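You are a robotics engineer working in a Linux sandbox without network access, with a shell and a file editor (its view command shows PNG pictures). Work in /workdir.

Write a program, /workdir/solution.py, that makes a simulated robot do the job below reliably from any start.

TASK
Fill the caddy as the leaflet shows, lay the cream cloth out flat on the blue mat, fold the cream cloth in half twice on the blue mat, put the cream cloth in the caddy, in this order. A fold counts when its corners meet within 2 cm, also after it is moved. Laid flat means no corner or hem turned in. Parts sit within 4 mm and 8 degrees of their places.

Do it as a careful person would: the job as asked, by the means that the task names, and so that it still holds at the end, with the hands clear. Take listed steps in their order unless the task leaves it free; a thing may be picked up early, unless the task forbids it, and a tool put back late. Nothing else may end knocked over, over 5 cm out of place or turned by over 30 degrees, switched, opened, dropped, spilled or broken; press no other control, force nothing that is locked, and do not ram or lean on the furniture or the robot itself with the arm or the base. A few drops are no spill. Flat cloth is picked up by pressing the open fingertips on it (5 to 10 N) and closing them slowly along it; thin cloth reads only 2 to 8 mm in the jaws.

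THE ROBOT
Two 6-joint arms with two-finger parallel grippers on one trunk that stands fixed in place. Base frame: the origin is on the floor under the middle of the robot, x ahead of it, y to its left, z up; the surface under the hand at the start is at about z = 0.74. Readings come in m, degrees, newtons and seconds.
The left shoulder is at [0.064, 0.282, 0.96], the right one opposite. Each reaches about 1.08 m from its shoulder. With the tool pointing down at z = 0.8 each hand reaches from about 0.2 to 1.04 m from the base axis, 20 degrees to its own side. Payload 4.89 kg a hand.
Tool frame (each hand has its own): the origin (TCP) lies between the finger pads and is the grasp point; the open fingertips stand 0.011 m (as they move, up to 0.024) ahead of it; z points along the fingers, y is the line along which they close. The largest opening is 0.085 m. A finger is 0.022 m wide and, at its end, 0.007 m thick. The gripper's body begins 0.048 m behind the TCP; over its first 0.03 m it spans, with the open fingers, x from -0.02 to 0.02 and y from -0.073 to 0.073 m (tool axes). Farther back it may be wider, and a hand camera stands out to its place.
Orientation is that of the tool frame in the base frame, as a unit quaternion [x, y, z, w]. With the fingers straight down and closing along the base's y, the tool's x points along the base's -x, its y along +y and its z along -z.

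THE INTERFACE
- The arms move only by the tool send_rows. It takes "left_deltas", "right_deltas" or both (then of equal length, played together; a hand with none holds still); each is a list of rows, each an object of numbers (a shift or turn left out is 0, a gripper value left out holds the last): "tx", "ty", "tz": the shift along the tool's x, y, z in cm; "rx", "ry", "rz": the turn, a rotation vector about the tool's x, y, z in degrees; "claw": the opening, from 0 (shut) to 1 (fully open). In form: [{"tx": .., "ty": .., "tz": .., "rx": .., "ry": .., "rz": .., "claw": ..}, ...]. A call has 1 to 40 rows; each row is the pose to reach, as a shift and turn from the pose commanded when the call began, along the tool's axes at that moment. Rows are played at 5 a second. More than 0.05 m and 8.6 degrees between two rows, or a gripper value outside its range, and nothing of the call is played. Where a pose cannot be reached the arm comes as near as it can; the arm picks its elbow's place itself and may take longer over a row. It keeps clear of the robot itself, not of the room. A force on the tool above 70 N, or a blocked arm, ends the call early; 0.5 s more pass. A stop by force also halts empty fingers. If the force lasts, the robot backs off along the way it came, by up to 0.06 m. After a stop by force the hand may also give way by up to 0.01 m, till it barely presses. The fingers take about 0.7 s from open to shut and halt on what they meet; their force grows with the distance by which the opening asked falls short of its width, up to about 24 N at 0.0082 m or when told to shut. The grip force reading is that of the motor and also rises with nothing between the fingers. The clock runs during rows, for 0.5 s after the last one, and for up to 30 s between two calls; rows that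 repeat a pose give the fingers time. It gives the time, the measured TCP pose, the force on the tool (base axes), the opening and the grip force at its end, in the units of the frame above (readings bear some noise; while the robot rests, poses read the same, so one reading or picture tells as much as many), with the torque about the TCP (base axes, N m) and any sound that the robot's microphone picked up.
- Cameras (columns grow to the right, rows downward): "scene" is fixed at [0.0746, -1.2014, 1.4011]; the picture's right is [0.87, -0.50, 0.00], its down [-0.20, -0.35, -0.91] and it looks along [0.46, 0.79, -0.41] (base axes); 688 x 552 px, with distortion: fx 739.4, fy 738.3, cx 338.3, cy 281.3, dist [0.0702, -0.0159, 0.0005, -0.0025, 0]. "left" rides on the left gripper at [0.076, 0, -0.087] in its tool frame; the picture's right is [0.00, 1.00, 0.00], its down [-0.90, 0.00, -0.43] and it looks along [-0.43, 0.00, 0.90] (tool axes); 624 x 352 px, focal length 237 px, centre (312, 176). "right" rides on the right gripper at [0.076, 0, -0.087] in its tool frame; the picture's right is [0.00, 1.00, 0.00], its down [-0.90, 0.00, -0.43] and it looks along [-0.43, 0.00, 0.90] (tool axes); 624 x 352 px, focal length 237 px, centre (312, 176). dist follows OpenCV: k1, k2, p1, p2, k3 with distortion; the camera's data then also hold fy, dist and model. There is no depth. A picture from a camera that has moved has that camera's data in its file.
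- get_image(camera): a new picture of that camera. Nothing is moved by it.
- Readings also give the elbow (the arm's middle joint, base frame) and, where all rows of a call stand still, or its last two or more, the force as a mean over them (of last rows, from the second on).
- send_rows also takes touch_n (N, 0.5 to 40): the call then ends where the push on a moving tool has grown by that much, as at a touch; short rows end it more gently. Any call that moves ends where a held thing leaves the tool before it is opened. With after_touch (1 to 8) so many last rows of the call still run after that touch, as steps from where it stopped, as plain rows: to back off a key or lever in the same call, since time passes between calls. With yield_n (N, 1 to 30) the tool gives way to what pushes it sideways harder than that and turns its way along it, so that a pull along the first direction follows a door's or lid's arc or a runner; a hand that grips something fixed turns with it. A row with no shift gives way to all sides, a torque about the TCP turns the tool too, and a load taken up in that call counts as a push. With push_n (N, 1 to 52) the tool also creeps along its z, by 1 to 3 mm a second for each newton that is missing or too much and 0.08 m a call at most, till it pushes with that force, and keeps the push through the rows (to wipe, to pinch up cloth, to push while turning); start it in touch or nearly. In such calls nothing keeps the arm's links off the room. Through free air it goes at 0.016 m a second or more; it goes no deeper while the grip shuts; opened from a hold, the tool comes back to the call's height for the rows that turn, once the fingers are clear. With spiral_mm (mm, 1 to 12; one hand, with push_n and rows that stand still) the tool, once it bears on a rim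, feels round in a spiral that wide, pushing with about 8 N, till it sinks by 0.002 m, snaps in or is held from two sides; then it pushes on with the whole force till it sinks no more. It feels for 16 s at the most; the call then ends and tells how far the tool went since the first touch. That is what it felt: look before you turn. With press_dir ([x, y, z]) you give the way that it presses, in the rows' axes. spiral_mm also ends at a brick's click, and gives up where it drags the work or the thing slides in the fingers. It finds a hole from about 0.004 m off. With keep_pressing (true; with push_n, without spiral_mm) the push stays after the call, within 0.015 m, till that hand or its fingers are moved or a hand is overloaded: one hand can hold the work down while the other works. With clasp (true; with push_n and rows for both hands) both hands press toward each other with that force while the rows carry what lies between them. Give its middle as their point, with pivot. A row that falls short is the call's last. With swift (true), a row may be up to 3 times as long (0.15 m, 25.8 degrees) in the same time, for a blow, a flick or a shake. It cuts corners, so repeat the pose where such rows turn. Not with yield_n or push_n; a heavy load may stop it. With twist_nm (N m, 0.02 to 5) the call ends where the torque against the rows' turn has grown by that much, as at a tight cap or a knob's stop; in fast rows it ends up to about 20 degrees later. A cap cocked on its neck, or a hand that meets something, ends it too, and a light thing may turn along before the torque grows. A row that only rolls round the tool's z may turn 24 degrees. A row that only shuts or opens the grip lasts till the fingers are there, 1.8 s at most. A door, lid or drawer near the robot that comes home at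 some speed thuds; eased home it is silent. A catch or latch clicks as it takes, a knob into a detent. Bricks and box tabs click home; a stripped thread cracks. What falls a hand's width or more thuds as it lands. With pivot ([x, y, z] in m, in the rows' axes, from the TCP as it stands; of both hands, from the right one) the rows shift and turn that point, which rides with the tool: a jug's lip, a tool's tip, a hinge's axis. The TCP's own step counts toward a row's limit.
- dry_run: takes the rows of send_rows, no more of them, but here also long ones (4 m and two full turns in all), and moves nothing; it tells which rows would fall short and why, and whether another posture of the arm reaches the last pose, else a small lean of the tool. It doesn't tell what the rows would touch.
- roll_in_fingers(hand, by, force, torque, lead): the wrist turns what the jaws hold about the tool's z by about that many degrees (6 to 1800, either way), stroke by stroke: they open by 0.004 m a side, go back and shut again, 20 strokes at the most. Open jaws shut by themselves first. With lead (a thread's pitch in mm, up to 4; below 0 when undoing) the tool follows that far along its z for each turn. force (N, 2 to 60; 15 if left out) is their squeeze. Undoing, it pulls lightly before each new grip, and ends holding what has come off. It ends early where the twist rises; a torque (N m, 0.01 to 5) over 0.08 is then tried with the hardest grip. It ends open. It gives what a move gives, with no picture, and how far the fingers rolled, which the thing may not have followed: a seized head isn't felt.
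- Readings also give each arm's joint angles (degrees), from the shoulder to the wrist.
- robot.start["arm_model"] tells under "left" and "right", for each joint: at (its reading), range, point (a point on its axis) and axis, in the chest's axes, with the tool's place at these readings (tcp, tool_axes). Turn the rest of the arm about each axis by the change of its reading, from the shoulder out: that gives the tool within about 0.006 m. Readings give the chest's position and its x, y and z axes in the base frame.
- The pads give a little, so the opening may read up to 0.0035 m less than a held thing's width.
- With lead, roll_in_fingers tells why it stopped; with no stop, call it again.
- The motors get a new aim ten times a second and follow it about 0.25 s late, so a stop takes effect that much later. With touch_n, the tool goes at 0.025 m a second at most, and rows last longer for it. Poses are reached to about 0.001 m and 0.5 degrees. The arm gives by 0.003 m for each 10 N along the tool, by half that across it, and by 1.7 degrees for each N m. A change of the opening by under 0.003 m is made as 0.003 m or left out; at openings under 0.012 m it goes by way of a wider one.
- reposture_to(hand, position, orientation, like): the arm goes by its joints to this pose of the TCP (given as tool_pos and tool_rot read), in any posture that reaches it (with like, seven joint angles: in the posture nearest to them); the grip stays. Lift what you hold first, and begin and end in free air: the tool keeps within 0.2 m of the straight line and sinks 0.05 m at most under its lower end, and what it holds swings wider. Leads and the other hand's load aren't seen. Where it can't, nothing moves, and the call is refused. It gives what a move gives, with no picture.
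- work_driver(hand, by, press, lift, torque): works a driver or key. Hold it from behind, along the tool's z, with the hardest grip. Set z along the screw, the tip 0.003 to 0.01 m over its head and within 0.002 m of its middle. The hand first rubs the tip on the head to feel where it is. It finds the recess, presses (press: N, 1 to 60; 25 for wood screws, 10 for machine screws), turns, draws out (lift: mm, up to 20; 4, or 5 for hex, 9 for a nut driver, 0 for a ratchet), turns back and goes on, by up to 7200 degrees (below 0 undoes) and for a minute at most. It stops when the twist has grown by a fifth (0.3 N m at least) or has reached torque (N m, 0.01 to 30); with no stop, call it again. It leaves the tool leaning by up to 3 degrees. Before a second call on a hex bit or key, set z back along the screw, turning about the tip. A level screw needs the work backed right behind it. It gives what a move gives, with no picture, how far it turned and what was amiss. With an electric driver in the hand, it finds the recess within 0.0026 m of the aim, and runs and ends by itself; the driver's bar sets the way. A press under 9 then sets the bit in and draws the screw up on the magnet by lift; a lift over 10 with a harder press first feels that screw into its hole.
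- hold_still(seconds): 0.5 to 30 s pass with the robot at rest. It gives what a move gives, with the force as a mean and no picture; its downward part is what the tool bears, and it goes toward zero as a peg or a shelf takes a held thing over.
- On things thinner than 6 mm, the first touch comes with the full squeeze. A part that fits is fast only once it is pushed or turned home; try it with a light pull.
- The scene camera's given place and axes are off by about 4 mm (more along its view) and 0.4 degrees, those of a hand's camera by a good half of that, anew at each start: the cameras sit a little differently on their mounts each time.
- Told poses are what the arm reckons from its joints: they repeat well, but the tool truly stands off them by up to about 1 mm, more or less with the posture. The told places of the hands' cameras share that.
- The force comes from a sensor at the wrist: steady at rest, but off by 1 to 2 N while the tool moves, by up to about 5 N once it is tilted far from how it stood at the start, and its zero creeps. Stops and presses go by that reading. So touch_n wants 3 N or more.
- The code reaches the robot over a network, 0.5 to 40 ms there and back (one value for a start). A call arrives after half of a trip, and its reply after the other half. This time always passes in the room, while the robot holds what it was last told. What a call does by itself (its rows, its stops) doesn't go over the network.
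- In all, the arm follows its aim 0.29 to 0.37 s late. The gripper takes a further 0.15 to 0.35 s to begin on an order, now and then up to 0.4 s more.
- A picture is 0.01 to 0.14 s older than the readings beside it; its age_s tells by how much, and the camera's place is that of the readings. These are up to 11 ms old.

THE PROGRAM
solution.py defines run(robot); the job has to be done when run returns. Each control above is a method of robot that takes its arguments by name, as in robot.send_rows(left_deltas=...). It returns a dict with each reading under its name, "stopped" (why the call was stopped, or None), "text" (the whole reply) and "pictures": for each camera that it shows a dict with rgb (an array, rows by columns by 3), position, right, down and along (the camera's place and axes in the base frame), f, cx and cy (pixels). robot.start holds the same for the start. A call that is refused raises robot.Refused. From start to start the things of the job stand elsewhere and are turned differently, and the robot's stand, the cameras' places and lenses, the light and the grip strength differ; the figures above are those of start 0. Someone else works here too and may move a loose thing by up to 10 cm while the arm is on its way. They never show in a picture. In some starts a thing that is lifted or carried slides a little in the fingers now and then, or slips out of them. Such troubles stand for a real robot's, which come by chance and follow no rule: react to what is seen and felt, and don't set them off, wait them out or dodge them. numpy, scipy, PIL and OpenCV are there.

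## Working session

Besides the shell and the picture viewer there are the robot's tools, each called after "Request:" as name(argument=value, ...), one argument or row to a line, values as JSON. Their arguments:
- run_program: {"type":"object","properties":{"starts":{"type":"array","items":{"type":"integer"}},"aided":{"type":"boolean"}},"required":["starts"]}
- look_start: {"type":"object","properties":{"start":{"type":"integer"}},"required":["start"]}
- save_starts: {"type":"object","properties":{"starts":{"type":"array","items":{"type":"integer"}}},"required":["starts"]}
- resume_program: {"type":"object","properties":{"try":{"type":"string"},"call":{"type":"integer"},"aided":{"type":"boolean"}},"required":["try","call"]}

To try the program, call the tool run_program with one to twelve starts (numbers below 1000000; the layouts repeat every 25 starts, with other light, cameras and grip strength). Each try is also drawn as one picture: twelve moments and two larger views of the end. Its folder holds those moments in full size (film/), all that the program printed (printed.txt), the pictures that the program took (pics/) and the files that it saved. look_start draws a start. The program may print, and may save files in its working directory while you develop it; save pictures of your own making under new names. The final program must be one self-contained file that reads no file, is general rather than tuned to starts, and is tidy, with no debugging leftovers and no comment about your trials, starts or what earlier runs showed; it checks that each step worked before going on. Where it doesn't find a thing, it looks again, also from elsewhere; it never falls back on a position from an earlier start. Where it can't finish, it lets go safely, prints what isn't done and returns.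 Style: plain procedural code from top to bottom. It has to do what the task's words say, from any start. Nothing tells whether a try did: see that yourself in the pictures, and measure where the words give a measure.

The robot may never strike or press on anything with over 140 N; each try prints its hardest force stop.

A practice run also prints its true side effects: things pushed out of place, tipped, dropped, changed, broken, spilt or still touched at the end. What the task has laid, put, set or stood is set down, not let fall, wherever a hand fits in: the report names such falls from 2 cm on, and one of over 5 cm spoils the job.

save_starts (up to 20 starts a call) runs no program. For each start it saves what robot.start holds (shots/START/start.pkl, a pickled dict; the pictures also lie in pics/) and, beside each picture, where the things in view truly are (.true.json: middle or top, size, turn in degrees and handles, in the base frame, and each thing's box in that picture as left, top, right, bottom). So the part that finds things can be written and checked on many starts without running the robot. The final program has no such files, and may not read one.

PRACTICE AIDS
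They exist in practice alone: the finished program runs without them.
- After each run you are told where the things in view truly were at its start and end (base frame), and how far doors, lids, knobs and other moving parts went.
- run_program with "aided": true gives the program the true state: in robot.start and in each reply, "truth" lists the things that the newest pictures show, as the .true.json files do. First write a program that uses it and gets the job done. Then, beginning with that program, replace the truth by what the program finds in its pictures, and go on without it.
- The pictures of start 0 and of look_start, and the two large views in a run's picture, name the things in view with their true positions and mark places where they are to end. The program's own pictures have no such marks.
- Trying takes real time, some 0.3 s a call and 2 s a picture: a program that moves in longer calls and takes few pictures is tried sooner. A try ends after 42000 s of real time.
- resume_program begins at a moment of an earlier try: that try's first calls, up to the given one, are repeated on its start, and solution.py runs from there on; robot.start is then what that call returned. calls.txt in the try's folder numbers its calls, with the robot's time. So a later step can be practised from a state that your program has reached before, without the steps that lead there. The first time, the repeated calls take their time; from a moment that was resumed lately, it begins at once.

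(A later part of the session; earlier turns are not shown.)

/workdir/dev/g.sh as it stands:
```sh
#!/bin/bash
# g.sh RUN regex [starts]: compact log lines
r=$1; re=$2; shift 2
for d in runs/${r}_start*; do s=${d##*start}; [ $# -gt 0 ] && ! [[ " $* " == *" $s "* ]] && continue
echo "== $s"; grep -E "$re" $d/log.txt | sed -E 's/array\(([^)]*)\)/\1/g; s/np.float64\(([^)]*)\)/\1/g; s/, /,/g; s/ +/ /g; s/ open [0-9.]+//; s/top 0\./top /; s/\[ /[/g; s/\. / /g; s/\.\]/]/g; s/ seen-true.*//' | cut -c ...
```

```bash
cd /workdir; cat src/20_vision.py src/30_findparts.py
```

```text
# ---------------------------------------------------------------- pictures

def colour_maps(rgb):
    """For each colour, how likely each pixel is to have it. Table and mat tell the cast and the exposure."""
    logs = np.log(cv2.GaussianBlur(rgb, (0, 0), 0.8) + 4)
    tint = np.dstack([logs[..., 0] - logs[..., 1], logs[..., 2] - logs[..., 1], logs.mean(-1)])
    cast = np.vstack([tint[::3, ::3].reshape(-1, 3) - COLOURS[name][0] for name in ('table', 'mat')])
    cast = cast[np.hypot(cast[:, 0], cast[:, 1]) < 0.13]
    tint -= np.median(cast, 0) if len(cast) > 300 else (0, 0, 4.3)
    like = {name: (1 + (((tint - np.float32(mean)) / np.float32(spread)) ** 2).sum(-1) / 8) ** -5 / np.prod(spread)
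            for name, (mean, spread) in COLOURS.items()}
    total = sum(like.values()) + 0.02
    return {name: (value / total).astype(np.float32) for name, value in like.items()}, tint


def clear_of_fingers(pic, opening):
    """1 where the picture is not hidden by the hand's own fingers, else 0."""
    rows, columns = pic['rgb'].shape[:2]
    tip = np.array([0.011 - 0.076, opening / 2, ahead(opening) + 0.087])
    depth = tip @ (-0.43, 0, 0.90)
    u, v = pic['f'] * tip[1] / depth, pic['cy'] + pic['f'] * (tip @ (-0.90, 0, -0.43)) / depth
    mask = np.ones((rows, columns), np.float32)
    for side in (-1, 1):
        finger = [(u - 6, v - 9), (u + 26, v - 9), (u + 52, v + 26), (u + 112, v + 38), (columns / 2, rows - 12),
                  (columns / 2, rows), (0, rows), (0, rows - 24), (u - 6, rows - 24)]
        cv2.fillPoly(mask, [np.int32([(pic['cx'] + side * a, b) for a, b in finger])], 0)
    return mask


def prepared(raw, opening, mount):
    """A camera's picture with what is derived from it; mount corrects the camera's place and axes."""
    rgb = np.asarray(raw['rgb'], np.float32)
    pic = dict(rgb=rgb, f=raw['f'], cx=raw['cx'] - 0.5, cy=raw['cy'] - 0.5, position=np.array(raw['position']),
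               axes=Rot.from_matrix(np.array([raw['right'], raw['down'], raw['along']]).T).as_matrix())
    pic['smooth'] = cv2.GaussianBlur(rgb, (0, 0), 0.7)
    du, dv = (cv2.Sobel(pic['smooth'], -1, *order) / 8 for order in ((1, 0), (0, 1)))
    edges = np.dstack([(du * du - dv * dv).sum(-1), 2 * (du * dv).sum(-1)])
    pic['edges'] = cv2.GaussianBlur(edges / ((du * du + dv * dv).sum(-1, keepdims=True) + 30), (0, 0), 0.7)
    pic['maps'], pic['tint'] = colour_maps(rgb)
    pic['clear'] = clear_of_fingers(pic, opening)
    return remounted(pic, mount)


def remounted(pic, mount):
    return dict(pic, position=pic['position'] + pic['axes'] @ mount[:3],
                axes=pic['axes'] @ Rot.from_rotvec(mount[3:]).as_matrix())


def project(pic, points):
    d = (points - pic['position']) @ pic['axes']
    return d[..., :2] * (pic['f'] / np.maximum(d[..., 2:], 1e-3)) + (pic['cx'], pic['cy'])


def back_project(pic, uv, z):
    uv = np.asarray(uv, float)
    rays = np.concatenate([uv - (pic['cx'], pic['cy']), np.full_like(uv[..., :1], pic['f'])], -1) @ pic['axes'].T
    return pic['position'] + rays * (z - pic['position'][2]) / np.minimum(rays[..., 2:], -1e-3)


def sample(image, uv):
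    """The image's values at an array of pixel places with two leading axes; 0 outside the picture."""
    return cv2.remap(image, np.clip(uv, -9, 9999).astype(np.float32), None, cv2.INTER_LINEAR)


def edge_scores(pic, segments, shifts):
    """For each shift, the share of the segments that then lie along an edge in the picture."""
    ends = project(pic, segments)
    along = ends[:, 1] - ends[:, 0]
    u, v = (along / np.maximum(np.linalg.norm(along, axis=1, keepdims=True), 1e-6)).T
    edges = sample(pic['edges'] * pic['clear'][..., None], project(pic, segments.mean(1) + shifts[:, None]))
    return (edges[..., 0] * (v * v - u * u) - 2 * edges[..., 1] * u * v).mean(1)


def edge_offsets(pic, uv, normals, reach):
    """How far along its normal the clearest edge lies from each pixel place, and how far to trust it."""
    steps = np.arange(-reach - 1, reach + 1.1, 0.5)
    lines = uv[:, None] + normals[:, None] * steps[:, None]
    colours = sample(pic['smooth'], lines)
    change = np.linalg.norm(colours[:, 2:] - colours[:, :-2], axis=-1)
    best = 1 + np.argmax((change * np.exp(-0.5 * (steps[1:-1] / reach) ** 2))[:, 1:-1], 1)
    before, peak, after = (change[np.arange(len(uv)), best + k] for k in (-1, 0, 1))
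    offsets = steps[best + 1] + 0.25 * (before - after) / np.minimum(before - 2 * peak + after, -1e-6)
    seen = (sample(pic['clear'], lines).min(1) > 0.99) & (peak >= np.maximum(before, after))
    return np.where(seen, offsets, 0), np.clip(peak / 10, 0, 1) * seen


def fit_edges(pics, outline, place, rot, slack, pivot=None, frame=Rot.identity(), mount_slack=(0, 0), reach=5):
    """Moves a model until its outline lies on the pictures' edges.

    outline(pic, place, rot) gives short segments in the model's own axes. slack holds the shifts (m) and
    turns (degrees) to be expected along the frame's axes, mount_slack those of the camera on its mount.
    Gives the place, the rotation, the camera's correction and the share of the outline that fits."""
    scale = np.r_[slack[:3], np.radians(slack[3:]), [mount_slack[0]] * 3, [np.radians(mount_slack[1])] * 3]
    pivot = place if pivot is None else pivot

    def moved(x):
        step = x * scale
        twist = Rot.from_rotvec(frame.apply(step[3:6]))
        return pivot + twist.apply(place - pivot) + frame.apply(step[:3]), twist * rot, step[6:]

    def misses(x):
        p, r, mount = moved(x)
        return np.concatenate([((project(remounted(pic, mount), p + r.apply(points)) - uv) * normals).sum(1)
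                               for pic, points, uv, normals in found])

    x, trust = np.zeros(12), np.zeros(0)
    for width in (reach, (reach + 2) / 2, 2, 2):
        p, r, mount = moved(x)
        found, trusts = [], []
        for pic in pics:
            view = remounted(pic, mount)
            segments = outline(view, p, r)
            ends = project(view, p + segments @ r.as_matrix().T)
            along = ends[:, 1] - ends[:, 0]
            normals = along[:, ::-1] * (1, -1) / np.maximum(np.linalg.norm(along, axis=1, keepdims=True), 1e-6)
            offsets, sure = edge_offsets(view, ends.mean(1), normals, width)
            shown = sample(view['clear'], ends.mean(1)[None])[0] > 0.99
            found.append((pic, segments.mean(1)[shown], (ends.mean(1) + normals * offsets[:, None])[shown],
                          normals[shown]))
            trusts.append(sure[shown])
        trust = np.concatenate(trusts)
        if trust.sum() < 10:
            return place, rot, np.zeros(6), 0.0
        for _ in range(3):
            weights = np.sqrt(trust / (1 + (misses(x) / (0.25 * width)) ** 2))
            x = least_squares(lambda y: np.r_[misses(y) * weights, y], x, method='lm', max_nfev=40).x
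    return *moved(x), float(np.mean((np.abs(misses(x)) < 1) & (trust > 0.2)))


# ---------------------------------------------------------------- finding the mat, the leaflet and the caddy

def segments_of(points):
    return np.stack([points[:-1], points[1:]], 1)


def circle(middle, radius, count=48):
    angles = np.linspace(0, 2 * np.pi, count + 1)
    return np.asarray(middle) + radius * np.stack([np.cos(angles), np.sin(angles), 0 * angles], 1)


def rectangle_sides(half, z, inset):
    """The four sides as (outward normal, points along it)."""
    sides = []
    for k in (0, 1):
        for sign in (-1, 1):
            normal, along = np.eye(3)[k] * sign, np.eye(3)[1 - k]
            run = np.linspace(inset - half[1 - k], half[1 - k] - inset, 40)
            sides.append((normal, normal * half[k] + along * run[:, None] + UP * z))
    return sides


def best_match(pic, evidence, points, wanted, places, yaws):
    """The place and yaw at which the evidence (-1 to 1) under the points best agrees with what is wanted."""
    evidence = cv2.GaussianBlur(evidence * pic['clear'], (0, 0), 1.0)
    scores = np.array([sample(evidence, project(pic, places[:, None] + turn('z', yaw).apply(points))) @ wanted
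                       for yaw in yaws]) / np.abs(wanted).sum()
    k, i = np.unravel_index(np.argmax(scores), scores.shape)
    return places[i], turn('z', yaws[k]), scores[k, i]


def border_points(half, z, gap):
    sides = rectangle_sides(half, z, 0.015)
    inner, outer = (np.vstack([run[::4] + normal * shift for normal, run in sides]) for shift in (-gap, gap))
    return np.vstack([inner, outer]), np.r_[np.ones(len(inner)), -np.ones(len(outer))]


def mat_outline(pic, place, rot):
    return np.vstack([segments_of(run) for _, run in rectangle_sides(MAT_HALF, 0, 0.01)])


def find_mat(pic):
    """The middle of the mat's top, or None."""
    places = grid(np.arange(0.45, 0.95, 0.004), np.arange(-0.35, 0.3, 0.004), [MAT_Z]).reshape(-1, 3)
    place, rot, score = best_match(pic, 2 * pic['maps']['mat'] - 1, *border_points(MAT_HALF, 0, 0.005), places, [0])
    place, _, _, share = fit_edges([pic], mat_outline, place, rot, (0.005, 0.005, 0, 0, 0, 0))
    return place if score > 0.4 and share > 0.4 else None


def table_edge(pic, place, rot):
    return segments_of(np.outer(np.linspace(-0.12, 0.12, 60), (0, 1, 0)))


def find_edge(pic):
    """The x of the table's near edge, or None."""
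    run = np.outer(np.linspace(-0.12, 0.12, 20), (0, 1, 0))
    places = at(S['mat'], TABLE_Z) - np.outer(np.arange(0.185, 0.3, 0.002), (1, 0, 0)) - (0, 0.06, 0)
    place, rot, score = best_match(pic, 2 * pic['maps']['table'] - 1, np.vstack([run + (0.006, 0, 0), run - (0.006, 0, 0)]),
                                   np.repeat([1, -1], len(run)), places, [0])
    place, _, _, share = fit_edges([pic], table_edge, place, rot, (0.01, 0, 0, 0, 0, 0), reach=8)
    return place[0] if score > 0.4 and share > 0.5 else None


def find_leaflet(pic):
    """The middle of the leaflet's lower edge and its rotation, or None."""
    up_the_face = LEAFLET_SLOPE * np.linspace(0.01, 0.15, 8)[:, None]
    lower, sides = np.outer(np.linspace(-0.2, 0.2, 21), (0, 1, 0)), []
    for sign in (-1, 1):
        sides.append([up_the_face + (0, sign * (LEAFLET_HALF + gap), 0) for gap in (-0.006, 0.01)])
    inner = np.vstack([lower + LEAFLET_SLOPE * 0.006] + [side[0] for side in sides])
    outer = np.vstack([lower - (0.008, 0, 0)] + [side[1] for side in sides])
    places = at(S['mat'], TABLE_Z) + grid(np.arange(0.16, 0.36, 0.004), np.arange(-0.35, 0.25, 0.006), [0]).reshape(-1, 3)
    evidence = 1 - 2 * (pic['maps']['table'] + pic['maps']['mat'])
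    place, rot, score = best_match(pic, evidence, np.vstack([inner, outer]),
                                   np.r_[np.ones(len(inner)), -np.ones(len(outer))], places, np.arange(-30, 31, 2))
    return (place, rot) if score > 0.4 else None


def from_leaflet(points):
    """How far the nearest of the points is from the leaflet and its stand; below 0 inside."""
    place, rot = S['leaflet']
    x, y, z = rot.inv().apply(points - place).T
    return np.max([z * LEAFLET_SLOPE[0] - x * LEAFLET_SLOPE[2], np.abs(y) - LEAFLET_HALF, z - 0.265], 0).min()


def caddy_outline(pic, place, rot):
    """The rims of the empty holes, the bare peg, and the walls' edges that stand out against the table."""
    eye = rot.inv().apply(pic['position'] - place)
    lines = [circle(middle, radius) for middle, radius in HOLES[S['filled']:]]
    if S['filled'] <= len(HOLES):
        lines.append(circle(PEG + UP * PEG_Z, 0.011))
        toward = (eye - PEG) * (1, 1, 0)
        if np.linalg.norm(toward) > 0.04:
            spread = np.degrees(np.arccos(PEG_RADIUS / np.linalg.norm(toward)))
            lines += [PEG + turn('z', angle).apply(unit(toward)) * PEG_RADIUS + np.outer(np.linspace(0.025, 0.057, 13), UP)
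                      for angle in (-spread, spread)]
    lines += [run - UP * RIM_Z * (normal @ (eye - run[0]) > 0)
              for normal, run in rectangle_sides(CADDY_HALF + 0.0002, RIM_Z, 0.015)]
    return np.vstack([segments_of(line) for line in lines])


def find_caddy(pic, near, span, yaws):
    """The caddy's place and rotation within span of a point, or None."""
    points, wanted = border_points(CADDY_HALF, RIM_Z, 0.006)
    evidence = 1 - 2 * (pic['maps']['table'] + pic['maps']['mat'])
    place, rot = at(near, TABLE_Z), turn('z', np.mean(yaws))
    for step, reach, turns in ((0.006, span, yaws), (0.002, 0.008, None)):
        steps = np.arange(-reach, reach + 1e-6, step)
        turns = heading(rot.apply((1, 0, 0))) + np.arange(-3, 4) if turns is None else turns
        place, rot, score = best_match(pic, evidence, points, wanted, place + grid(steps, steps, [0]).reshape(-1, 3),
                                       turns)
    place, rot, _, share = fit_edges([pic], caddy_outline, place, rot, (0.005, 0.005, 0, 0, 0, 2), reach=7)
    return (place, rot) if score > 0.2 and share > 0.55 else None


# ---------------------------------------------------------------- finding the parts

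RINGS = {part.name: [np.vstack([circle((0, 0, z / 1000), r / 1000) for z, r in piece]) for piece in part.pieces]
         for part in PARTS}


def on_mat(points, margin=0.0):
    return (np.abs(np.asarray(points)[..., :2] - S['mat'][:2]) < MAT_HALF + margin).all(-1)


def floor_at(xy):
    """The height of whatever a thing at this place would rest on."""
    place, rot = S['caddy']
    if (np.abs(rot.inv().apply(at(xy, place[2]) - place)[:2]) < CADDY_HALF).all():
        return place[2] + FLOOR_Z
    return MAT_Z if on_mat(xy) else TABLE_Z


def part_hulls(pic, part, place, rot):
    """The outline of each piece: its points on the part and their pixel places."""
    hulls = []
    for ring in RINGS[part.name]:
        uv = project(pic, place + rot.apply(ring)).astype(np.float32)
        order = cv2.convexHull(uv, returnPoints=False)[:, 0]
        hulls.append((ring[order], uv[order]))
    return hulls


def part_outline(part):
    def outline(pic, place, rot):
        hulls = part_hulls(pic, part, place, rot)
        from_above = rot.inv().apply(pic['position'] - place)[2] > part.height
        segments = []
        for points, uv in hulls:
            others = [] if from_above and uv is hulls[-1][1] else [other for _, other in hulls if other is not uv]
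            for k in range(len(uv)):
                count = int(min(np.linalg.norm(uv[k] - uv[k - 1]) / 3, 60)) + 1
                run, pixels = (np.linspace(line[k - 1], line[k], count + 1) for line in (points, uv))
                segments += [segment for segment, (u, v) in zip(segments_of(run), segments_of(pixels).mean(1))
                             if all(cv2.pointPolygonTest(other, (float(u), float(v)), True) < -0.5 for other in others)]
        return np.array(segments)
    return outline


def part_evidence(pic, part):
    """Above 0 where a pixel has the part's colours, below 0 where it shows the table, mat or cloth."""
    maps = dict(pic['maps'])
    rows, columns = pic['clear'].shape
    floor = back_project(pic, grid(np.arange(rows), np.arange(columns))[..., ::-1], MAT_Z)
    beside_mat = ~on_mat(floor, 0.005)
    maps['blue'], maps['mat'] = maps['blue'] + maps['mat'] * beside_mat, maps['mat'] * ~beside_mat
    place, rot = S['caddy']
    maps['white'] = maps['white'] * (np.abs((floor - place) @ rot.as_matrix())[..., :2] > CADDY_HALF + 0.02).any(-1)
    weights = dict(table=-1, mat=-1, cloth=-0.6, white=-0.5)
    weights.update(zip(part.colours, (1, 0.8)))
    return np.pad(sum(weight * maps[name] for name, weight in weights.items()) * pic['clear'], 200)


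def best_shift(pic, part, evidence, place, rot, reach):
    """The shift in pixels at which the part's shape covers the most evidence, that amount, and the shape's area."""
    hulls = [uv for _, uv in part_hulls(pic, part, place, rot)]
    low, high = np.floor(np.vstack(hulls).min(0)).astype(int), np.ceil(np.vstack(hulls).max(0)).astype(int) + 1
    if (low - reach < -200).any() or (high + reach + 200 > evidence.shape[::-1]).any():
        return np.zeros(2), 0.0, 1.0
    shape = np.zeros((high - low)[::-1], np.float32)
    for uv in hulls:
        cv2.fillConvexPoly(shape, np.int32((uv - low) * 16), 1, shift=4)
    (left, top), (right, bottom) = low + 200 - reach, high + 200 + reach
    _, score, _, spot = cv2.minMaxLoc(cv2.matchTemplate(evidence[top:bottom, left:right], shape, cv2.TM_CCORR))
    return np.array(spot) - reach, score, shape.sum()


def resting(part, middle, rot):
    """The place of the part's foot when it rests, turned by rot, with its middle over a point."""
    lowest = min(rot.apply(ring)[:, 2].min() for ring in RINGS[part.name])
    return at(middle[:2] - rot.apply(UP * part.height / 2)[:2], floor_at(middle) - lowest)


def middle_of(part, place, rot):
    return place + rot.apply(UP * part.height / 2)


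def colour_spots(pic, part):
    """The places at which the picture shows patches of a part's main colour, the largest first."""
    own = cv2.morphologyEx(np.uint8(pic['maps'][part.colours[0]] * pic['clear'] > 0.5), cv2.MORPH_OPEN, np.ones((3, 3)))
    _, _, stats, centres = cv2.connectedComponentsWithStats(own)
    return [back_project(pic, centres[k], TABLE_Z + part.height / 3)
            for k in 1 + np.argsort(-stats[1:, 4]) if stats[k, 4] > 20]


def right_way_round(pic, part, place, rot):
    """Whether a lying part's ends have the hues they should: its top is the redder one, but for the brush's."""
    heights = part.height * np.array([np.linspace(0.08, 0.2, 5), np.linspace(0.8, 0.92, 5)])
    uv = project(pic, place + heights[..., None] * rot.apply(UP))
    foot, top = np.median(sample(np.float32(pic['tint'][..., 0]), uv), 1)
    return part is ROLL or (top > foot) != (part is BRUSH)


def find_part(pic, part, near=None, span=0.15, fallen=False):
    """The place of the part's foot and its rotation, or None. With fallen, it may also lie."""
    evidence = part_evidence(pic, part)
    spots = [p for p in colour_spots(pic, part)
             if (np.linalg.norm((p - near)[:2]) < span if near is not None else on_table(p))]
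    postures = [[Rot.identity()]]
    if fallen and part is not STOPPER:
        postures.append([turn('z', yaw) * turn('y', 90) for yaw in range(0, 360, 15)])
    fits = []
    for rots in postures:
        guesses = []
        for spot, rot in product(spots[:3], rots):
            middle = spot
            for reach in (30, 8, 3):
                place = resting(part, middle, rot)
                shift, score, area = best_shift(pic, part, evidence, place, rot, reach)
                middle = middle_of(part, place, rot)
                middle = back_project(pic, project(pic, middle) + shift, middle[2])
            place = resting(part, middle, rot)
            if score / area > 0.3 and from_leaflet(middle[None]) > 0 and (
                    stands(rot) or right_way_round(pic, part, place, rot)):
                guesses.append((score, place, rot))
        if guesses:
            score, place, rot = max(guesses, key=itemgetter(0))
            place, rot, _, share = fit_edges([pic], part_outline(part), place, rot, (0.003, 0.003, 0.0003, 0.3, 0.3, 8),
                                             pivot=middle_of(part, place, rot), reach=3)
            log('   fit', part.name, score, share, rot.apply(UP))
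            if share > 0.3:
                fits.append((score * share * (1.0 if stands(rot) else 0.9), place, rot))
    return max(fits, key=itemgetter(0))[1:] if fits else None


def stands(rot):
    return rot.apply(UP)[2] > 0.7


def under_cloth(pic, place):
    """Whether the cloth lies on the head of the stopper at this place."""
    head = np.array([circle(place + UP * STOPPER.height, radius) for radius in (0.012, 0.017, 0.021)])
    return (sample(pic['maps']['cloth'], project(pic, head)) > 0.5).mean() > 0.02


def on_table(p):
    return -0.24 < p[0] - S['mat'][0] < 0.47 and -0.8 < p[1] - S['mat'][1] < 0.72


def find_held(pic, part, tool, place, rot):
    """Where a held part really is, given the tool's pose and where the part should be; None if it isn't seen.

    Between the pads it can have slid along the tool's x and z, and tipped about its y."""
    tcp, axes = tool
    pic = dict(pic, clear=np.ones_like(pic['clear']))
    in_shade = project(pic, tcp + axes.apply((-0.5 * part.radius, 0, -0.028)))[1]
    pic['clear'][int(in_shade if part.height - part.grip > 0.028 else -28):] = 0
    outline = part_outline(part)
    kept = fit_edges([pic], outline, place, rot, (0.0005, 0.0005, 0.0002, 0.3, 0.2, 0), pivot=tcp, frame=axes, reach=2)
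    segments = outline(pic, *kept[:2])
    foot = kept[0] + segments[segments[..., 2].max(1) < 0.004] @ kept[1].as_matrix().T
    log('   foot', edge_scores(pic, foot, np.zeros((1, 3)))[0] if len(foot) else 0, kept[3])
    if kept[3] > 0.2 and (len(foot) < 5 or edge_scores(pic, foot, np.zeros((1, 3)))[0] > 0.3):
        return kept[:2]
    segments = place + outline(pic, place, rot) @ rot.as_matrix().T
    shifts = grid(np.arange(-0.008, 0.0081, 0.001), [0], np.arange(-0.006, 0.03, 0.001)).reshape(-1, 3)
    best = (-np.inf,)
    for tip in np.arange(-24, 25, 1.5):
        twist = Rot.from_rotvec(axes.apply((0, tip, 0)), degrees=True)
        scores = edge_scores(pic, tcp + (segments - tcp) @ twist.as_matrix().T, axes.apply(shifts))
        scores -= 0.06 * np.tanh(np.abs(shifts) @ (200, 0, 60) + abs(tip) / 10)
        k = np.argmax(scores)
        if scores[k] > best[0]:
            best = scores[k], tcp + twist.apply(place - tcp) + axes.apply(shifts[k]), twist * rot
    place, rot, _, share = fit_edges([pic], outline, *best[1:], (0.001, 0.0005, 0.001, 0.7, 1, 0),
                                     pivot=tcp, frame=axes, reach=3)
    log('   SLID in hand', best[0], share)
    return (place, rot) if share > 0.3 else None


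def without(pic, part, place, rot):
    """The picture with a part's shape counted as hidden."""
    clear = pic['clear'].copy()
    for _, uv in part_hulls(pic, part, place, rot):
        cv2.fillConvexPoly(clear, np.int32(uv), 0)
        cv2.polylines(clear, [np.int32(uv)], True, 0, 7)
    return dict(pic, clear=clear)


def seat_of(part):
    place, rot = S['caddy']
    return place + rot.apply(part.seat)


def is_seated(pic, part):
    shift, score, area = best_shift(pic, part, part_evidence(pic, part), seat_of(part), Rot.identity(), 0)
    log('seated?', part.name, score / area)
    return score / area > 0.15
```

```bash
cd /workdir; cat src/50_parts.py
```

```text
# ---------------------------------------------------------------- the survey

def first_found(what, find, hand, views):
    """Looks from one view after the other till find sees the thing."""
    for place, rot in views:
        found = find(look_from(hand, np.array(place), rot))
        if found is not None:
            return found
    raise Trouble(f'the {what} was not found')


def locate_caddy():
    x, y = S['mat'][:2] + (0, -0.35)
    S['caddy'] = first_found('caddy', lambda pic: find_caddy(pic, (x, y), 0.17, np.arange(-30, 31, 3)), 'right',
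                             [((x + 0.04, y + dy, 1.04), down(0, lean)) for dy, lean in ((0, -20), (0.1, -20), (-0.05, -5))])
    S['parts'].update({part.name: (seat_of(part), Rot.identity()) for part in PARTS[:S['filled']]})


def calibrate(hand, outline, place, rot, slack, views):
    """Finds how a camera sits on its mount from views of a known thing. Gives that thing's pose, or None."""
    views = [(within_reach(hand, place + rot.apply(shift), axes), axes, FULL_OPEN) for shift, axes in views]
    send(hand, *views[0])
    pics = []
    for view in views:
        move({hand: [view] * 2})
        pics.append(look(hand))
    place, rot, mount, share = fit_edges(pics, outline, place, rot, slack, mount_slack=(0.003, 0.3), reach=9)
    log('calibrated', hand, mount[:3] * 1000, np.degrees(mount[3:]), share, place)
    if share > 0.6:
        S['mount'][hand] = mount
        return place, rot


def locate_mat():
    S['mat'] = first_found('mat', find_mat, 'right', [((x, y, 1.06), down(0, -20))
                                                      for x, y in ((0.72, -0.15), (0.65, -0.25), (0.78, -0.05))])


def locate_edge():
    x, y = S['mat'][:2]
    S['edge'] = first_found("table's edge", find_edge, 'right',
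                            [((x - 0.1, y + dy, z), down(0, -20)) for dy, z in ((-0.06, 0.92), (-0.12, 0.98), (0, 1.02))])
    log('edge', S['edge'] - x)


def locate_cloth():
    x, y = S['mat'][:2]
    S['cloth'] = first_found('cloth', cloth_outline, 'left',
                             [((x + dx, y + dy, 1.02), down(0, -20)) for dx, dy in ((-0.02, 0.33), (0, 0.1), (0.1, 0.4))])


def note_parts(pic, parts, fallen=False):
    for part in parts:
        found = find_part(pic, part, fallen=fallen) if part.name not in S['parts'] else None
        if found is not None:
            S['parts'][part.name] = found
            log('  saw', part.name, found[0], found[1].apply(UP))


def table_views():
    """Views that between them show the whole table from several sides."""
    views = [('left', 0.06, 0.36, 0, 0), ('left', 0.10, 0.27, 0, 15), ('left', 0.08, 0.44, -20, 15),
             ('left', 0.02, 0.42, 0, -20), ('right', 0.04, 0, 0, -10), ('right', 0.04, -0.35, 0, -10),
             ('left', 0.12, 0.25, 45, 10), ('left', 0.12, 0.48, -45, 10), ('right', 0.06, -0.5, 0, 15),
             ('right', 0.06, 0, 0, 20)]
    return [(hand, at(S['mat'][:2] + (x, y), 1.04), down(yaw, lean)) for hand, x, y, yaw, lean in views]


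def survey():
    """Finds the mat, the caddy, the leaflet and the parts."""
    move({hand: [(at(pose(hand)[0], 1.06), None, FULL_OPEN), (np.array([0.65, 0.27 * side, 1.06]), down(), FULL_OPEN)]
          for hand, side in HANDS.items()})
    locate_mat()
    for _ in range(3):
        locate_caddy()
        caddy = calibrate('right', caddy_outline, *S['caddy'], (0.005, 0.005, 0, 0, 0, 2),
                          [((0.06, 0, 0.22), down(0, -15)), ((0.11, -0.02, 0.15), down(-60)), ((0.13, 0, 0.14), down()),
                           ((0.11, 0.03, 0.15), down(90)), ((0.11, 0.02, 0.15), down(135))])
        if caddy:
            S['caddy'] = caddy
            break
    else:
        raise Trouble('the camera could not be set true on the caddy')
    locate_mat()
    locate_edge()
    x, y = S['mat'][:2]
    S['leaflet'] = first_found('leaflet', find_leaflet, 'right',
                               [((x + 0.03, y + dy, 1.02), down(0, 15)) for dy in (-0.05, 0.08, -0.15)])
    log('mat', S['mat'], 'leaflet', S['leaflet'][0], heading(S['leaflet'][1].apply((1, 0, 0))))
    calibrate('left', mat_outline, S['mat'], Rot.identity(), (0.0007, 0.0007, 0, 0, 0, 0),
              [((0, 0.05, 0.24), down(0, -20)), ((0, 0.02, 0.19), down(-90, -10)), ((0, 0.02, 0.19), down(-45, 5))])
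    locate_cloth()
    for hand, place, rot in table_views()[:4]:
        if len(S['parts']) < len(PARTS):
            note_parts(look_from(hand, place, rot), PARTS)


# ---------------------------------------------------------------- filling the caddy

def search(part):
    """Looks for a part from view after view, whether it stands or lies."""
    views = table_views()
    views.sort(key=lambda view: np.linalg.norm(view[1][:2] - S['lost_at'][:2]) if 'lost_at' in S else 0)
    for hand, place, rot in views:
        note_parts(look_from(hand, place, rot), [part], fallen=True)
        if part.name in S['parts']:
            return True
    return False


def gap_for(part):
    return 2 * part.radius + 0.024


def plan_grip(part, place, rot):
    """The hand and the pose with which to take a part: within reach, clear of the rest, as upright as can be."""
    axis = rot.apply(UP)
    points = hand_points(gap_for(part))
    if stands(rot):
        grips = [(place + axis * part.grip, down(yaw, lean), abs(lean) * 2e-4 + abs(yaw - 45) * 1e-5)
                 for yaw in range(-120, 121, 15) for lean in (0, 15, 30, 40, -15, -30)]
    else:
        tcp = place + axis * min(part.grip, part.height - 0.02)
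        tcp[2] = max(tcp[2], floor_at(tcp) + 0.026)
        grips = [(tcp, down(heading(-sign * axis), sign * lean), (40 - lean) * 5e-4 + sign * 1e-3)
                 for sign in (-1, 1) for lean in (40, 25) if abs(heading(-sign * axis)) < 130]
    plans = []
    for hand in HANDS:
        for tcp, axes, cost in grips:
            reach = min(reach_left(hand, tcp + UP * rise, axes) for rise in (0, 0.145))
            room = clearance(tcp + axes.apply(points) + UP * np.array([0, 0.05, 0.1])[:, None, None], part)
            direct = hand == 'right' and axes.apply(UP)[2] < -0.999 and tcp[1] < S['mat'][1] + MAT_HALF[1]
            if reach > 0 and (direct or hand == 'left' or tcp[1] < S['mat'][1]):
                plans.append((2 * min(reach, 0.015) + min(room, 0.02) - cost + 0.01 * direct, room, hand, tcp, axes, direct))
    if not plans:
        raise Trouble(f'the {part.name} is out of reach')
    best = max(plans, key=itemgetter(0))
    log('  grip', best[2], best[3], 'z', best[4].apply(UP), 'yaw', heading(-best[4].apply((1, 0, 0))), 'room', best[1])
    return best[2:]


def pick_up(part):
    """Takes hold of a part after a close look at it. Gives the hand, and whether it can go straight to the caddy."""
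    for _ in range(5):
        place, rot = S['parts'].pop(part.name)
        S['lost_at'] = place
        hand, tcp, axes, direct = plan_grip(part, place, rot)
        top = max(p[2] for p in (place, place + rot.apply(UP * part.height))) + 0.05
        send(hand, at(tcp, max(top, tcp[2] + 0.06)), axes, gap_for(part))
        pic = look(hand)
        found = find_part(pic, part, near=place, fallen=True)
        if found is None:
            raise Trouble(f'the {part.name} is no longer there')
        if part is STOPPER and under_cloth(pic, found[0]):
            uncover(0)
            raise Trouble('the cloth lay on the stopper')
        shift = middle_of(part, *found) - middle_of(part, place, rot)
        log('  close', found[0], 'shift', shift, 'axis', found[1].apply(UP), truth_of(part, *found))
        if np.linalg.norm(shift) < 0.012 and found[1].apply(UP) @ rot.apply(UP) > 0.98:
            break
        S['parts'][part.name] = found
    else:
        raise Trouble(f'the {part.name} is seen at a new place each time')
    tcp = tcp + shift
    move({hand: [(at(tcp, pose(hand)[0][2] - 0.02), axes, None)]})
    if move({hand: [(tcp, axes, None)]}, step=0.02, touch_n=8):
        raise Trouble(f'the fingers met something on the way to the {part.name}')
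    play({hand: stay(hand, ROLL_GRIP * (part is ROLL), 4)})
    log('  width', width(hand), reading(hand, 'finger_force'))
    if not holds_part(hand) or width(hand) > 2 * part.radius + 0.004:
        raise Trouble(f'the {part.name} is not in the fingers')
    middle, axis, closing = middle_of(part, *found), found[1].apply(UP), axes.apply((0, 1, 0))
    middle -= closing * (closing @ (middle - pose(hand)[0]))
    rot = Rot.align_vectors([axis - closing * (closing @ axis)], [axis])[0] * found[1]
    hold(hand, part, middle - rot.apply(UP * part.height / 2), rot)
    return hand, direct


def holds_part(hand):
    return width(hand) > 0.012 and reading(hand, 'finger_force') > 1.5


def hold(hand, part, place, rot):
    """Notes how the part sits in the hand."""
    tcp, axes = pose(hand)
    S['held'] = hand, part, axes.inv().apply(place - tcp), axes.inv() * rot


def held_pose():
    hand, _, place, rot = S['held']
    tcp, axes = pose(hand)
    return tcp + axes.apply(place), axes * rot


def look_at_held():
    """Corrects how the part sits in the hand from a new picture; gives that picture with the part blanked."""
    hand, part = S['held'][:2]
    pic = look(hand)
    found = find_held(pic, part, pose(hand), *held_pose())
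    if not holds_part(hand):
        raise Trouble(f'the {part.name} is no longer in the fingers')
    if found is None: log('  NOT SEEN in hand')  # DEV
    found = found or held_pose()
    log('  held', (found[0] - held_pose()[0]) * 1000, found[1].apply(UP), truth_of(part, *found))
    hold(hand, part, *found)
    return without(pic, part, *found)


def upright_at(foot, yaw=None):
    """The waypoint at which the held part stands upright with its foot at a place."""
    hand, _, place, rot = S['held']
    axes = Rot.align_vectors([UP], [held_pose()[1].apply(UP)])[0] * pose(hand)[1]
    if yaw is not None:
        axes = turn('z', yaw + 90 - heading(axes.apply((0, 1, 0)))) * axes
    return foot - axes.apply(place), axes, None


def carry(foot, yaw):
    """Carries the held part, upright, to just over a place; it goes only as high as it has to."""
    hand, part = S['held'][:2]
    start, front = held_pose()[0], S['mat'][0] + 0.16
    for rise in np.arange(0.02, 0.15, 0.025):
        z = max(start[2] + rise, foot[2])
        feet = [at(start, z), at((min(start[0], front), start[1]), z), at(foot, z)]
        way = [upright_at(feet[0]), upright_at(feet[1]), upright_at(feet[2], yaw), upright_at(foot, yaw)]
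        points = [np.linspace(a + circle((0, 0, 0), part.radius, 8), b + circle((0, 0, 0), part.radius, 8), 30)
                  for a, b in zip(feet, feet[1:])]
        points += [np.linspace(*[tcp + axes.apply(hand_points(2 * part.radius)) for tcp, axes, _ in leg], 30)
                   for leg in zip(way, way[1:3])]
        if min(clearance(p[2:], part) for p in points) > 0.012:
            break
    log('  carry', rise)
    if not stands(held_pose()[1]):
        way.insert(0, (pose(hand)[0] + UP * 0.055, None, None))
    move({hand: way}, step=0.03)


def let_go():
    hand, part = S['held'][:2]
    S['parts'][part.name] = held_pose()
    del S['held']
    tcp, axes = pose(hand)
    move({hand: stay(hand, gap_for(part)) + [(at(tcp, max(tcp[2] + 0.06, 0.9)), axes, None)]}, step=0.025)


def stand_on_mat():
    """Stands the held part on the middle of the mat, where both hands reach it."""
    hand, part = S['held'][:2]
    foot = S['mat'] + (0, 0.02, 0)
    now = heading(pose(hand)[1].apply((0, 1, 0))) - 90
    yaws = sorted(range(-120, 121, 15), key=lambda yaw: abs((yaw - now + 180) % 360 - 180))

    def merit(yaw):
        tcp, axes, _ = upright_at(foot, yaw)
        return (min(reach_left(hand, tcp + UP * 0.1, axes), 0.01)
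                + min(clearance(tcp + axes.apply(hand_points(gap_for(part))), part), 0.03))

    yaw = max(yaws, key=merit)
    other = 'left' if hand == 'right' else 'right'
    move({other: way_to(other, at((0.6, foot[1] + 0.38 * HANDS[other]), 0.98), down(), FULL_OPEN)})
    carry(foot + UP * 0.02, yaw)
    look_at_held()
    move({hand: [upright_at(foot + UP * 0.008)]})
    if not move({hand: [upright_at(foot - UP * 0.015)]}, step=0.003, touch_n=3):
        raise Trouble(f'the {part.name} did not meet the mat')
    log('  set', held_pose()[0] - foot)
    let_go()
    S['parts'][part.name] = at(S['parts'][part.name][0], MAT_Z), Rot.identity()


def aim_at_seat(part):
    """Looks at the held part and at its seat; gives the place of the seat, or None if the caddy has been moved."""
    pic = look_at_held()
    for seated in PARTS[:min(S['filled'], 3)]:
        pic = without(pic, seated, seat_of(seated), Rot.identity())
    place, rot, _, share = fit_edges([pic], caddy_outline, *S['caddy'], (0.002, 0.002, 0, 0, 0, 0.5), reach=7)
    log('  caddy', (place - S['caddy'][0]) * 1000, share, truth_of(None, place, rot))
    if share < 0.55:
        return None
    S['caddy'] = place, rot
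    if part is STOPPER:
        place, rot, _, share = fit_edges([pic], part_outline(ROLL), seat_of(ROLL), Rot.identity(),
                                         (0.003, 0.003, 0, 0, 0, 0), reach=9)
        log('  roll', (place - seat_of(ROLL)) * 1000, share, truth_of(ROLL, place, rot))
        return at(place, seat_of(part)[2]) if share > 0.4 else None
    return seat_of(part)


def push_home(seat):
    """Pushes on the held part, giving way sideways, for as long as it sinks toward its seat."""
    for _ in range(8):
        before = pose('right')[0][2]
        play({'right': stay('right', None, 6)}, push_n=10, yield_n=1.5)
        log('  push', held_pose()[0] - seat, reading('right', 'contact_force'), reading('right', 'torque'))
        if before - pose('right')[0][2] < 0.001 or held_pose()[0][2] < seat[2]:
            break
    move({'right': [(pose('right')[0] + UP * 0.0003 * reading('right', 'contact_force')[2], None, None)]})


def insert():
    """Puts the part in the right hand into its seat, aiming from over the caddy's plain floor."""
    part = S['held'][1]
    mouth = TABLE_Z + part.mouth
    beside = S['caddy'][1].apply((-0.075, -0.2 * part.seat[1], 0))
    carry(at(seat_of(part) + beside, mouth + 0.015), 90)
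    for miss in [np.zeros(3)] * 2 + list(circle((0, 0, 0), 0.001, 4)[:4]):
        move({'right': [upright_at(at(seat_of(part) + beside, mouth + 0.015))]}, step=0.02)
        seat = aim_at_seat(part)
        if seat is None:
            stand_on_mat()
            locate_caddy()
            raise Trouble('the caddy has been moved')
        move({'right': [upright_at(at(seat + miss, mouth + rise)) for rise in (0.015, 0.008)]}, step=0.02)
        touched = move({'right': [upright_at(seat + miss - UP * 0.012)]}, step=0.004, touch_n=6)
        above = held_pose()[0][2] - seat[2]
        log('  down', touched, above, reading('right', 'contact_force'), reading('right', 'torque'))
        if touched and above > 0.003:
            push_home(seat)
        if touched and held_pose()[0][2] - seat[2] < 0.003 + 0.4 * (mouth - seat[2]):
            let_go()
            return
        move({'right': [(pose('right')[0] + UP * (mouth + 0.012 - held_pose()[0][2]), None, None)]}, step=0.01)
    stand_on_mat()
    raise Trouble(f'the {part.name} does not go in')


def free_hands():
    """Sets down what is held, opens the hands and lifts them apart."""
    if 'held' in S:
        hand = S['held'][0]
        S['lost_at'] = pose(hand)[0]
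        if holds_part(hand):
            move({hand: [(at(pose(hand)[0], TABLE_Z + 0.02), None, None)]}, step=0.004, touch_n=4)
        del S['held']
    elif S['filled'] == len(PARTS):
        lower_cloth()
    low = {hand: (pose(hand)[0], min(width(hand) + 0.024, FULL_OPEN)) for hand in HANDS if pose(hand)[0][2] < 0.92}
    if low:
        apart = 0.08 * (len(low) - 1)
        move({hand: stay(hand, opening) + [(at(tcp + (0, share * apart * HANDS[hand], 0), z), None, opening)
                                           for share, z in ((0.1, tcp[2] + 0.02), (1, 0.93))]
              for hand, (tcp, opening) in low.items()}, step=0.025)


def uncover(sweep):
    """Draws the cloth off the stopper, the only part low enough to lie under it; along y by sweep if none of it shows."""
    locate_cloth()
    low, high = S['cloth'].min(0), S['cloth'].max(0)
    start, shift = (low + high) / 2, np.array([0, sweep])
    for x, y, _ in colour_spots(look('left'), STOPPER)[:1]:
        if np.linalg.norm(S['cloth'] - (x, y), axis=1).min() < 0.03:
            way = np.array([(-1, 0), (0, 1), (0, -1)])[np.argmin([high[0] - x, y - low[1], high[1] - y])]
            start, shift = (x, y) + 0.09 * way, 0.045 * way
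    log('  uncover', start, shift, cloth_report())
    drag({'left': (start, down())}, {'left': shift})
    S['lost_at'] = at(start - shift, TABLE_Z)
    locate_cloth()
    log('  uncovered', cloth_report())


def put_in_caddy(part):
    sweeps = iter((-0.07, -0.07, 0.14, 0.07, 0.07))
    for _ in range(12):
        try:
            if part.name not in S['parts'] and not search(part):
                if part is STOPPER:
                    uncover(next(sweeps, 0))
                raise Trouble(f'the {part.name} was not found')
            hand, direct = pick_up(part)
            if not direct:
                stand_on_mat()
                continue
            insert()
            move({'right': [(pose('right')[0] + (0, -0.02, 0.02), None, FULL_OPEN)]})
            if is_seated(look('right'), part):
                S['parts'][part.name] = seat_of(part), Rot.identity()
                log('  in', truth_of(part, seat_of(part), Rot.identity()))
                return
            del S['parts'][part.name]
        except Trouble as trouble:
            print('Trying again:', trouble)
            log('TROUBLE', trouble, [pose(h)[0] for h in HANDS])
            free_hands()
            S['troubles'] = S.get('troubles', 0) + 1  # DEV
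            if S['troubles'] > 4: raise  # DEV
    raise Trouble(f'the {part.name} could not be put in')


def fill_caddy():
    for part in PARTS:
        log('PART', part.name)
        put_in_caddy(part)
        S['filled'] += 1
```

```bash
cd /workdir; W=170 bash dev/g.sh 103 'STEP|size|TROUBLE|overhang|pushed|in bin|hold\?|FORCED|laid|END|scooped' 260 264 259 261 | tail -130; echo; for r in 101 102 096; do grep -h "in bin" runs/${r}_start*/log.txt | tr '\n' ';'; echo; done; cat dev/c4.py
```

```text
== 259
 285.1 size [282.9932 356.5202] 0.8899
 285.1 STEP lay_flat
 298.3 hold? [(0.002,23.7),(0.002,22.7)]
 331.6 size [292 350] 0.9209
 331.6 STEP first_fold
 347.0 hold? [(0.002,20.),(0.002,20.5)]
 350.2 TROUBLE test: one hand was opened [[0.5829,-0.1521, 0.8528],[0.8291,-0.1577, 0.8525]]
 362.8 size [235 290.9999] 0.8086
 362.8 STEP lay_flat
 399.0 hold? [(0.002,22.9),(0.002,19.5)]
 431.8 size [290.5443 349.5882] 0.9191
 431.8 STEP first_fold
 448.4 hold? [(0.002,23.),(0.002,23.9)]
 457.0 laid true [[-226,17,-8],[51,24,1],[44,24,1],[-231,14,-17]] top 764 B-T near [-5 -3 -9] far [-7 0]
 466.9 size [177 265] 0.9216
 466.9 STEP second_fold
 475.8 scooped true [[-217,20,20],[51,24,1],[44,23,1],[-217,15,20]] top 765 B-T near [0 -5 0] far [-7 -1]
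 475.8 hold? [(0.002,23.1),(0.002,23.)]
 496.6 size [149.4286 177.8596] 0.8889
 496.6 STEP stow
 509.5 pushed 0.0595 [0 1 1] at [-225,32,-3] [[3,-1,2],[1,-2,-1],[-2,7,0],[-2,-4,0]] top 783 SPREAD 11
 515.6 overhang 0.012 at [-225,32,-3] [[3,-1,2],[1,-2,-1],[-2,7,0],[-2,-4,0]] top 782 SPREAD 11
 524.6 pushed 0.068 [0 1.4 1.3] at [-232,31,-8] [[3,-1,3],[1,-3,-1],[-1,6,-1],[-2,-4,-1]] top 784 SPREAD 10
 530.7 overhang 0.02 at [-232,31,-8] [[3,-1,3],[1,-3,-1],[-1,6,-1],[-2,-4,-1]] top 782 SPREAD 10
 543.0 scooped at [-226,33,20] [[2,-1,0],[1,-2,-3],[0,8,0],[-1,-4,2]] top 782 SPREAD 12
 543.0 hold? [(0.0035,24.2)]
 554.3 laid 0.0033 at [-56,-461,28] [[2,0,1],[2,-2,-3],[-3,6,1],[1,-4,3]] top 785 SPREAD 11
 554.3 hold? [(0.0033,24.1)]
 562.0 END at [-65,-468,3] [[5,-1,1],[1,-1,-1],[-4,5,0],[0,-5,-1]] top 784 SPREAD 11
 562.0 in bin 0.4611 0
== 260
 157.9 TROUBLE stopped in row 13 (left hand): the held thing left the tool; the commanded pose is now the measured one [[0.7514,0.0312,0.8687],[0.5996,-0.4644, 0.9792]]
 319.6 size [281.1285 350.8435] 0.9135
 319.6 STEP lay_flat
 337.9 hold? [(0.0015,38.1),(0.0019,36.4)]
 370.4 size [291.9999 350.9999] 0.9182
 370.4 STEP first_fold
 386.9 hold? [(0.0015,37.8),(0.0019,36.1)]
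 393.9 laid true [[-227,16,-5],[51,22,2],[45,22,1],[-234,13,-12]] top 763 B-T near [-7 -3 -7] far [-6 0]
 402.3 size [178 265.9999] 0.9179
 402.3 STEP second_fold
 411.3 scooped true [[-216,20,20],[52,23,2],[45,23,1],[-217,15,20]] top 764 B-T near [-1 -5 0] far [-7 0]
 411.3 hold? [(0.0019,37.4),(0.0019,39.6)]
 415.4 TROUBLE test: one hand was opened [[0.482 ,0.0635,0.8961],[0.4824,-0.0749, 0.8961]]
 431.0 size [168.2807 184.0839] 0.8575
 431.0 STEP stow
 445.5 pushed 0.1195 [2.4 -1 0.7] true [[-186,23,13],[-111,23,2],[-17,27,1],[-184,4,13]] top 779 B-T near [2 -19 0] far [94 4]
 451.6 overhang -0.035 true [[-183,21,14],[-96,18,3],[-17,27,1],[-181,2,13]] top 781 B-T near [2 -19 -1] far [79 9]
 463.4 pushed 0.175 [2.1 -0.5 -0.1] true [[-141,148,-740],[-319,-2,-711],[-240,50,-396],[-143,-33,-636]] top 348 sides 235 329 272 209
 469.5 TROUBLE the folded cloth could not be taken at the table's edge [[0.561 ,0.3436,0.9787],[0.4706,-0.07 , 0.9007]]
 481.3 TROUBLE the cloth was not found [[0.7748,0.2962,1.0208],[0.5597,-0.3643, 0.9813]]
 489.7 TROUBLE the cloth was not found [[0.7736,0.2962,1.0206],[0.5597,-0.3644, 0.9811]]
 498.2 TROUBLE the cloth was not found [[0.7755,0.2971,1.0217],[0.5598,-0.3644, 0.9811]]
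 506.8 TROUBLE the cloth was not found [[0.7758,0.2958,1.019 ],[0.5598,-0.3643, 0.9811]]
 515.2 TROUBLE the cloth was not found [[0.7754,0.2961,1.0213],[0.5596,-0.3645, 0.9811]]
 523.7 TROUBLE the cloth was not found [[0.7747,0.2961,1.0212],[0.5597,-0.3644, 0.9811]]
 532.2 TROUBLE the cloth was not found [[0.7755,0.2962,1.0217],[0.5597,-0.3645, 0.9811]]
 540.6 TROUBLE the cloth was not found [[0.7758,0.2959,1.021 ],[0.5596,-0.3644, 0.9812]]
 549.1 TROUBLE the cloth was not found [[0.7753,0.2964,1.0196],[0.5597,-0.364 , 0.9812]]
 557.6 TROUBLE the cloth was not found [[0.7766,0.2959,1.0198],[0.5597,-0.3643, 0.9811]]
== 261
 287.4 size [266.9329 354.0848] 0.8976
 287.4 STEP lay_flat
 306.0 hold? [(0.0019,23.6),(0.0019,23.9)]
 338.4 size [291.5421 350.5977] 0.9214
 338.4 STEP first_fold
 359.1 hold? [(0.0019,24.3),(0.0019,23.5)]
 366.1 laid true [[-228,18,-5],[52,23,1],[44,24,1],[-233,15,-14]] top 763 B-T near [-5 -3 -9] far [-8 1]
 374.2 size [178 265.9999] 0.921
 374.2 STEP second_fold
 384.1 scooped true [[-215,21,20],[52,23,1],[44,24,1],[-216,16,20]] top 765 B-T near [-1 -5 0] far [-8 1]
 384.1 hold? [(0.0019,23.8),(0.0019,23.6)]
 387.2 TROUBLE test: one hand was opened [[0.4198,0.0161,0.8218],[0.4201,-0.1227, 0.8211]]
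 399.9 size [176.4487 266.3617] 0.9238
 399.9 STEP second_fold
 408.9 scooped true [[-214,32,19],[48,22,1],[40,24,1],[-216,27,19]] top 765 B-T near [-2 -5 0] far [-8 2]
 408.9 hold? [(0.0019,23.7),(0.0019,24.)]
 430.1 size [152.694 177.4997] 0.9041
 430.1 STEP stow
 443.3 pushed 0.065 [-1.3 -0.5 0.3] at [-233,44,-6] [[4,0,4],[-1,-2,-2],[-3,4,-2],[-1,-3,-1]] top 774 SPREAD 10
 449.3 overhang 0.021 at [-232,44,-6] [[5,0,3],[-1,-2,-2],[-3,4,-2],[-1,-3,-1]] top 764 SPREAD 10
 461.4 scooped at [-225,46,20] [[2,0,0],[0,-1,-2],[-1,4,1],[-1,-3,2]] top 766 SPREAD 7
 461.4 hold? [(0.0035,23.8)]
 472.1 laid 0.0032 at [-55,-461,29] [[1,1,-1],[0,-1,-3],[-3,3,1],[0,-3,2]] top 779 SPREAD 7
 472.1 hold? [(0.0032,24.)]
 479.5 END at [-63,-469,3] [[6,1,1],[-1,0,-1],[-3,2,0],[-1,-4,0]] top 771 SPREAD 9
 479.5 in bin 0.4744 0
== 264
 269.6 TROUBLE the stopper is not in the fingers [[0.5611,0.3268,0.9801],[0.6728,-0.0332, 0.7797]]
 309.2 size [255.7578 347.3905] 0.9311
 309.2 STEP lay_flat
 332.6 hold? [(0.0019,28.5),(0.0019,24.)]
 365.0 size [291.0818 350.1244] 0.9189
 365.0 STEP first_fold
 381.1 hold? [(0.0019,28.4),(0.0019,28.7)]
 388.3 laid true [[-228,-29,-5],[52,-24,1],[45,-23,1],[-232,-32,-13]] top 765 B-T near [-4 -3 -8] far [-7 1]
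 396.6 size [179 265] 0.9154
 396.6 STEP second_fold
 405.8 scooped true [[-214,-26,18],[52,-24,1],[45,-23,1],[-215,-31,18]] top 764 B-T near [-1 -5 0] far [-7 1]
 405.8 hold? [(0.0019,29.2),(0.0019,28.9)]
 427.2 size [154.287 175.8215] 0.915
 427.2 STEP stow
 440.5 pushed 0.063 [0.6 -0.2 0.7] at [-233,-12,-6] [[4,1,4],[1,-3,-3],[-3,3,-2],[-1,-2,-1]] top 772 SPREAD 9
 446.7 overhang 0.023 at [-233,-12,-6] [[5,1,4],[1,-3,-3],[-4,4,-2],[-2,-2,-1]] top 763 SPREAD 10
 459.3 scooped at [-227,-10,22] [[3,0,-1],[1,-3,-3],[-2,4,1],[-2,-2,3]] top 769 SPREAD 8
 459.3 hold? [(0.0042,28.7)]
 462.1 TROUBLE test: one hand was opened [[0.5597,0.368 ,0.9808],[0.4454,-0.0446, 0.7716]]
 474.2 size [121.764 173.0139] 0.8568
 474.2 STEP stow
 485.9 pushed 0 [0.5 0.2 0.8] at [-236,-12,-25] [[-1,0,10],[2,-2,-3],[-1,4,-4],[-1,-1,-4]] top 771 SPREAD 15
 492.1 overhang 0.023 at [-236,-12,-25] [[0,0,11],[2,-2,-3],[0,4,-4],[-1,-1,-3]] top 764 SPREAD 16
 505.7 scooped at [-225,-11,6] [[-13,2,26],[-3,-4,-16],[5,4,-10],[12,-1,0]] top 776 SPREAD 44
 505.7 hold? [(0.0034,28.8)]
 515.9 laid 0.0027 true [[-69,-462,41],[-8,-246,20],[-46,-443,1],[-47,-457,10]] top 79 sides 225 202 17 38
 515.9 hold? [(0.0027,28.8)]
 523.5 END true [[-77,-470,20],[-8,-246,20],[-45,-444,2],[-79,-472,1]] top 79 sides 234 202 44 19
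 523.5 in bin 0.4211 0

 478.0   in bin 0.4767 0; 458.8   in bin 0.4767 0; 490.3   in bin 0.4744 0; 480.0   in bin 0.4778 0; 497.1   in bin 0.4733 0; 441.4   in bin 0.4856 0; 547.5   in bin 0.4767 0; 539.5   in bin 0.4733 0; 478.8   in bin 0.4811 0; 497.1   in bin 0.47 0; 560.8   in bin 0.4778 0; 535.3   in bin 0.4656 0;
 261.5   in bin 0.4667 0; 200.5   in bin 0.4789 0; 194.6   in bin 0.4822 0; 211.3   in bin 0.4789 0;
 470.6   in bin 0.4856 0; 480.1   in bin 0.4767 0; 488.4   in bin 0.4867 0; 524.5   in bin 0.4667 0; 525.4   in bin 0.4744 0; 636.0   in bin 0.47 0; 462.1   in bin 0.4722 0; 463.1   in bin 0.4722 0; 459.5   in bin 0.4767 0; 557.9   in bin 0.4744 0; 466.5   in bin 0.4689 0; 455.8   in bin 0.4511 0;

LOSS = {255: ('lay_out', 'left', 7), 257: ('lay_out', 'right', 16), 258: ('first_fold', 'left', 6), 259: ('first_fold', 'right', 3),
        260: ('second_fold', 'left', 7), 261: ('second_fold', 'right', 3), 263: ('second_fold', 'right', 14), 264: ('take_folded', 'right', 1)}
_play, _check = play, check_hold
def check_hold(hands):
    _check(hands)
    import inspect
    loss = LOSS.get(int(os.getcwd().split('start')[-1]))
    if loss and not S.get('lost') and loss[0] in [f.function for f in inspect.stack()]:
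        S['arm'] = loss
def play(paths, **options):
    loss = S.pop('arm', None)
    if loss:
        S['lost'] = True
        _play({h: p[:loss[2]] for h, p in paths.items()}, **options)
        _play({loss[1]: stay(loss[1], 0.02, 4)})
        raise Trouble('test: one hand was opened')
    return _play(paths, **options)
```

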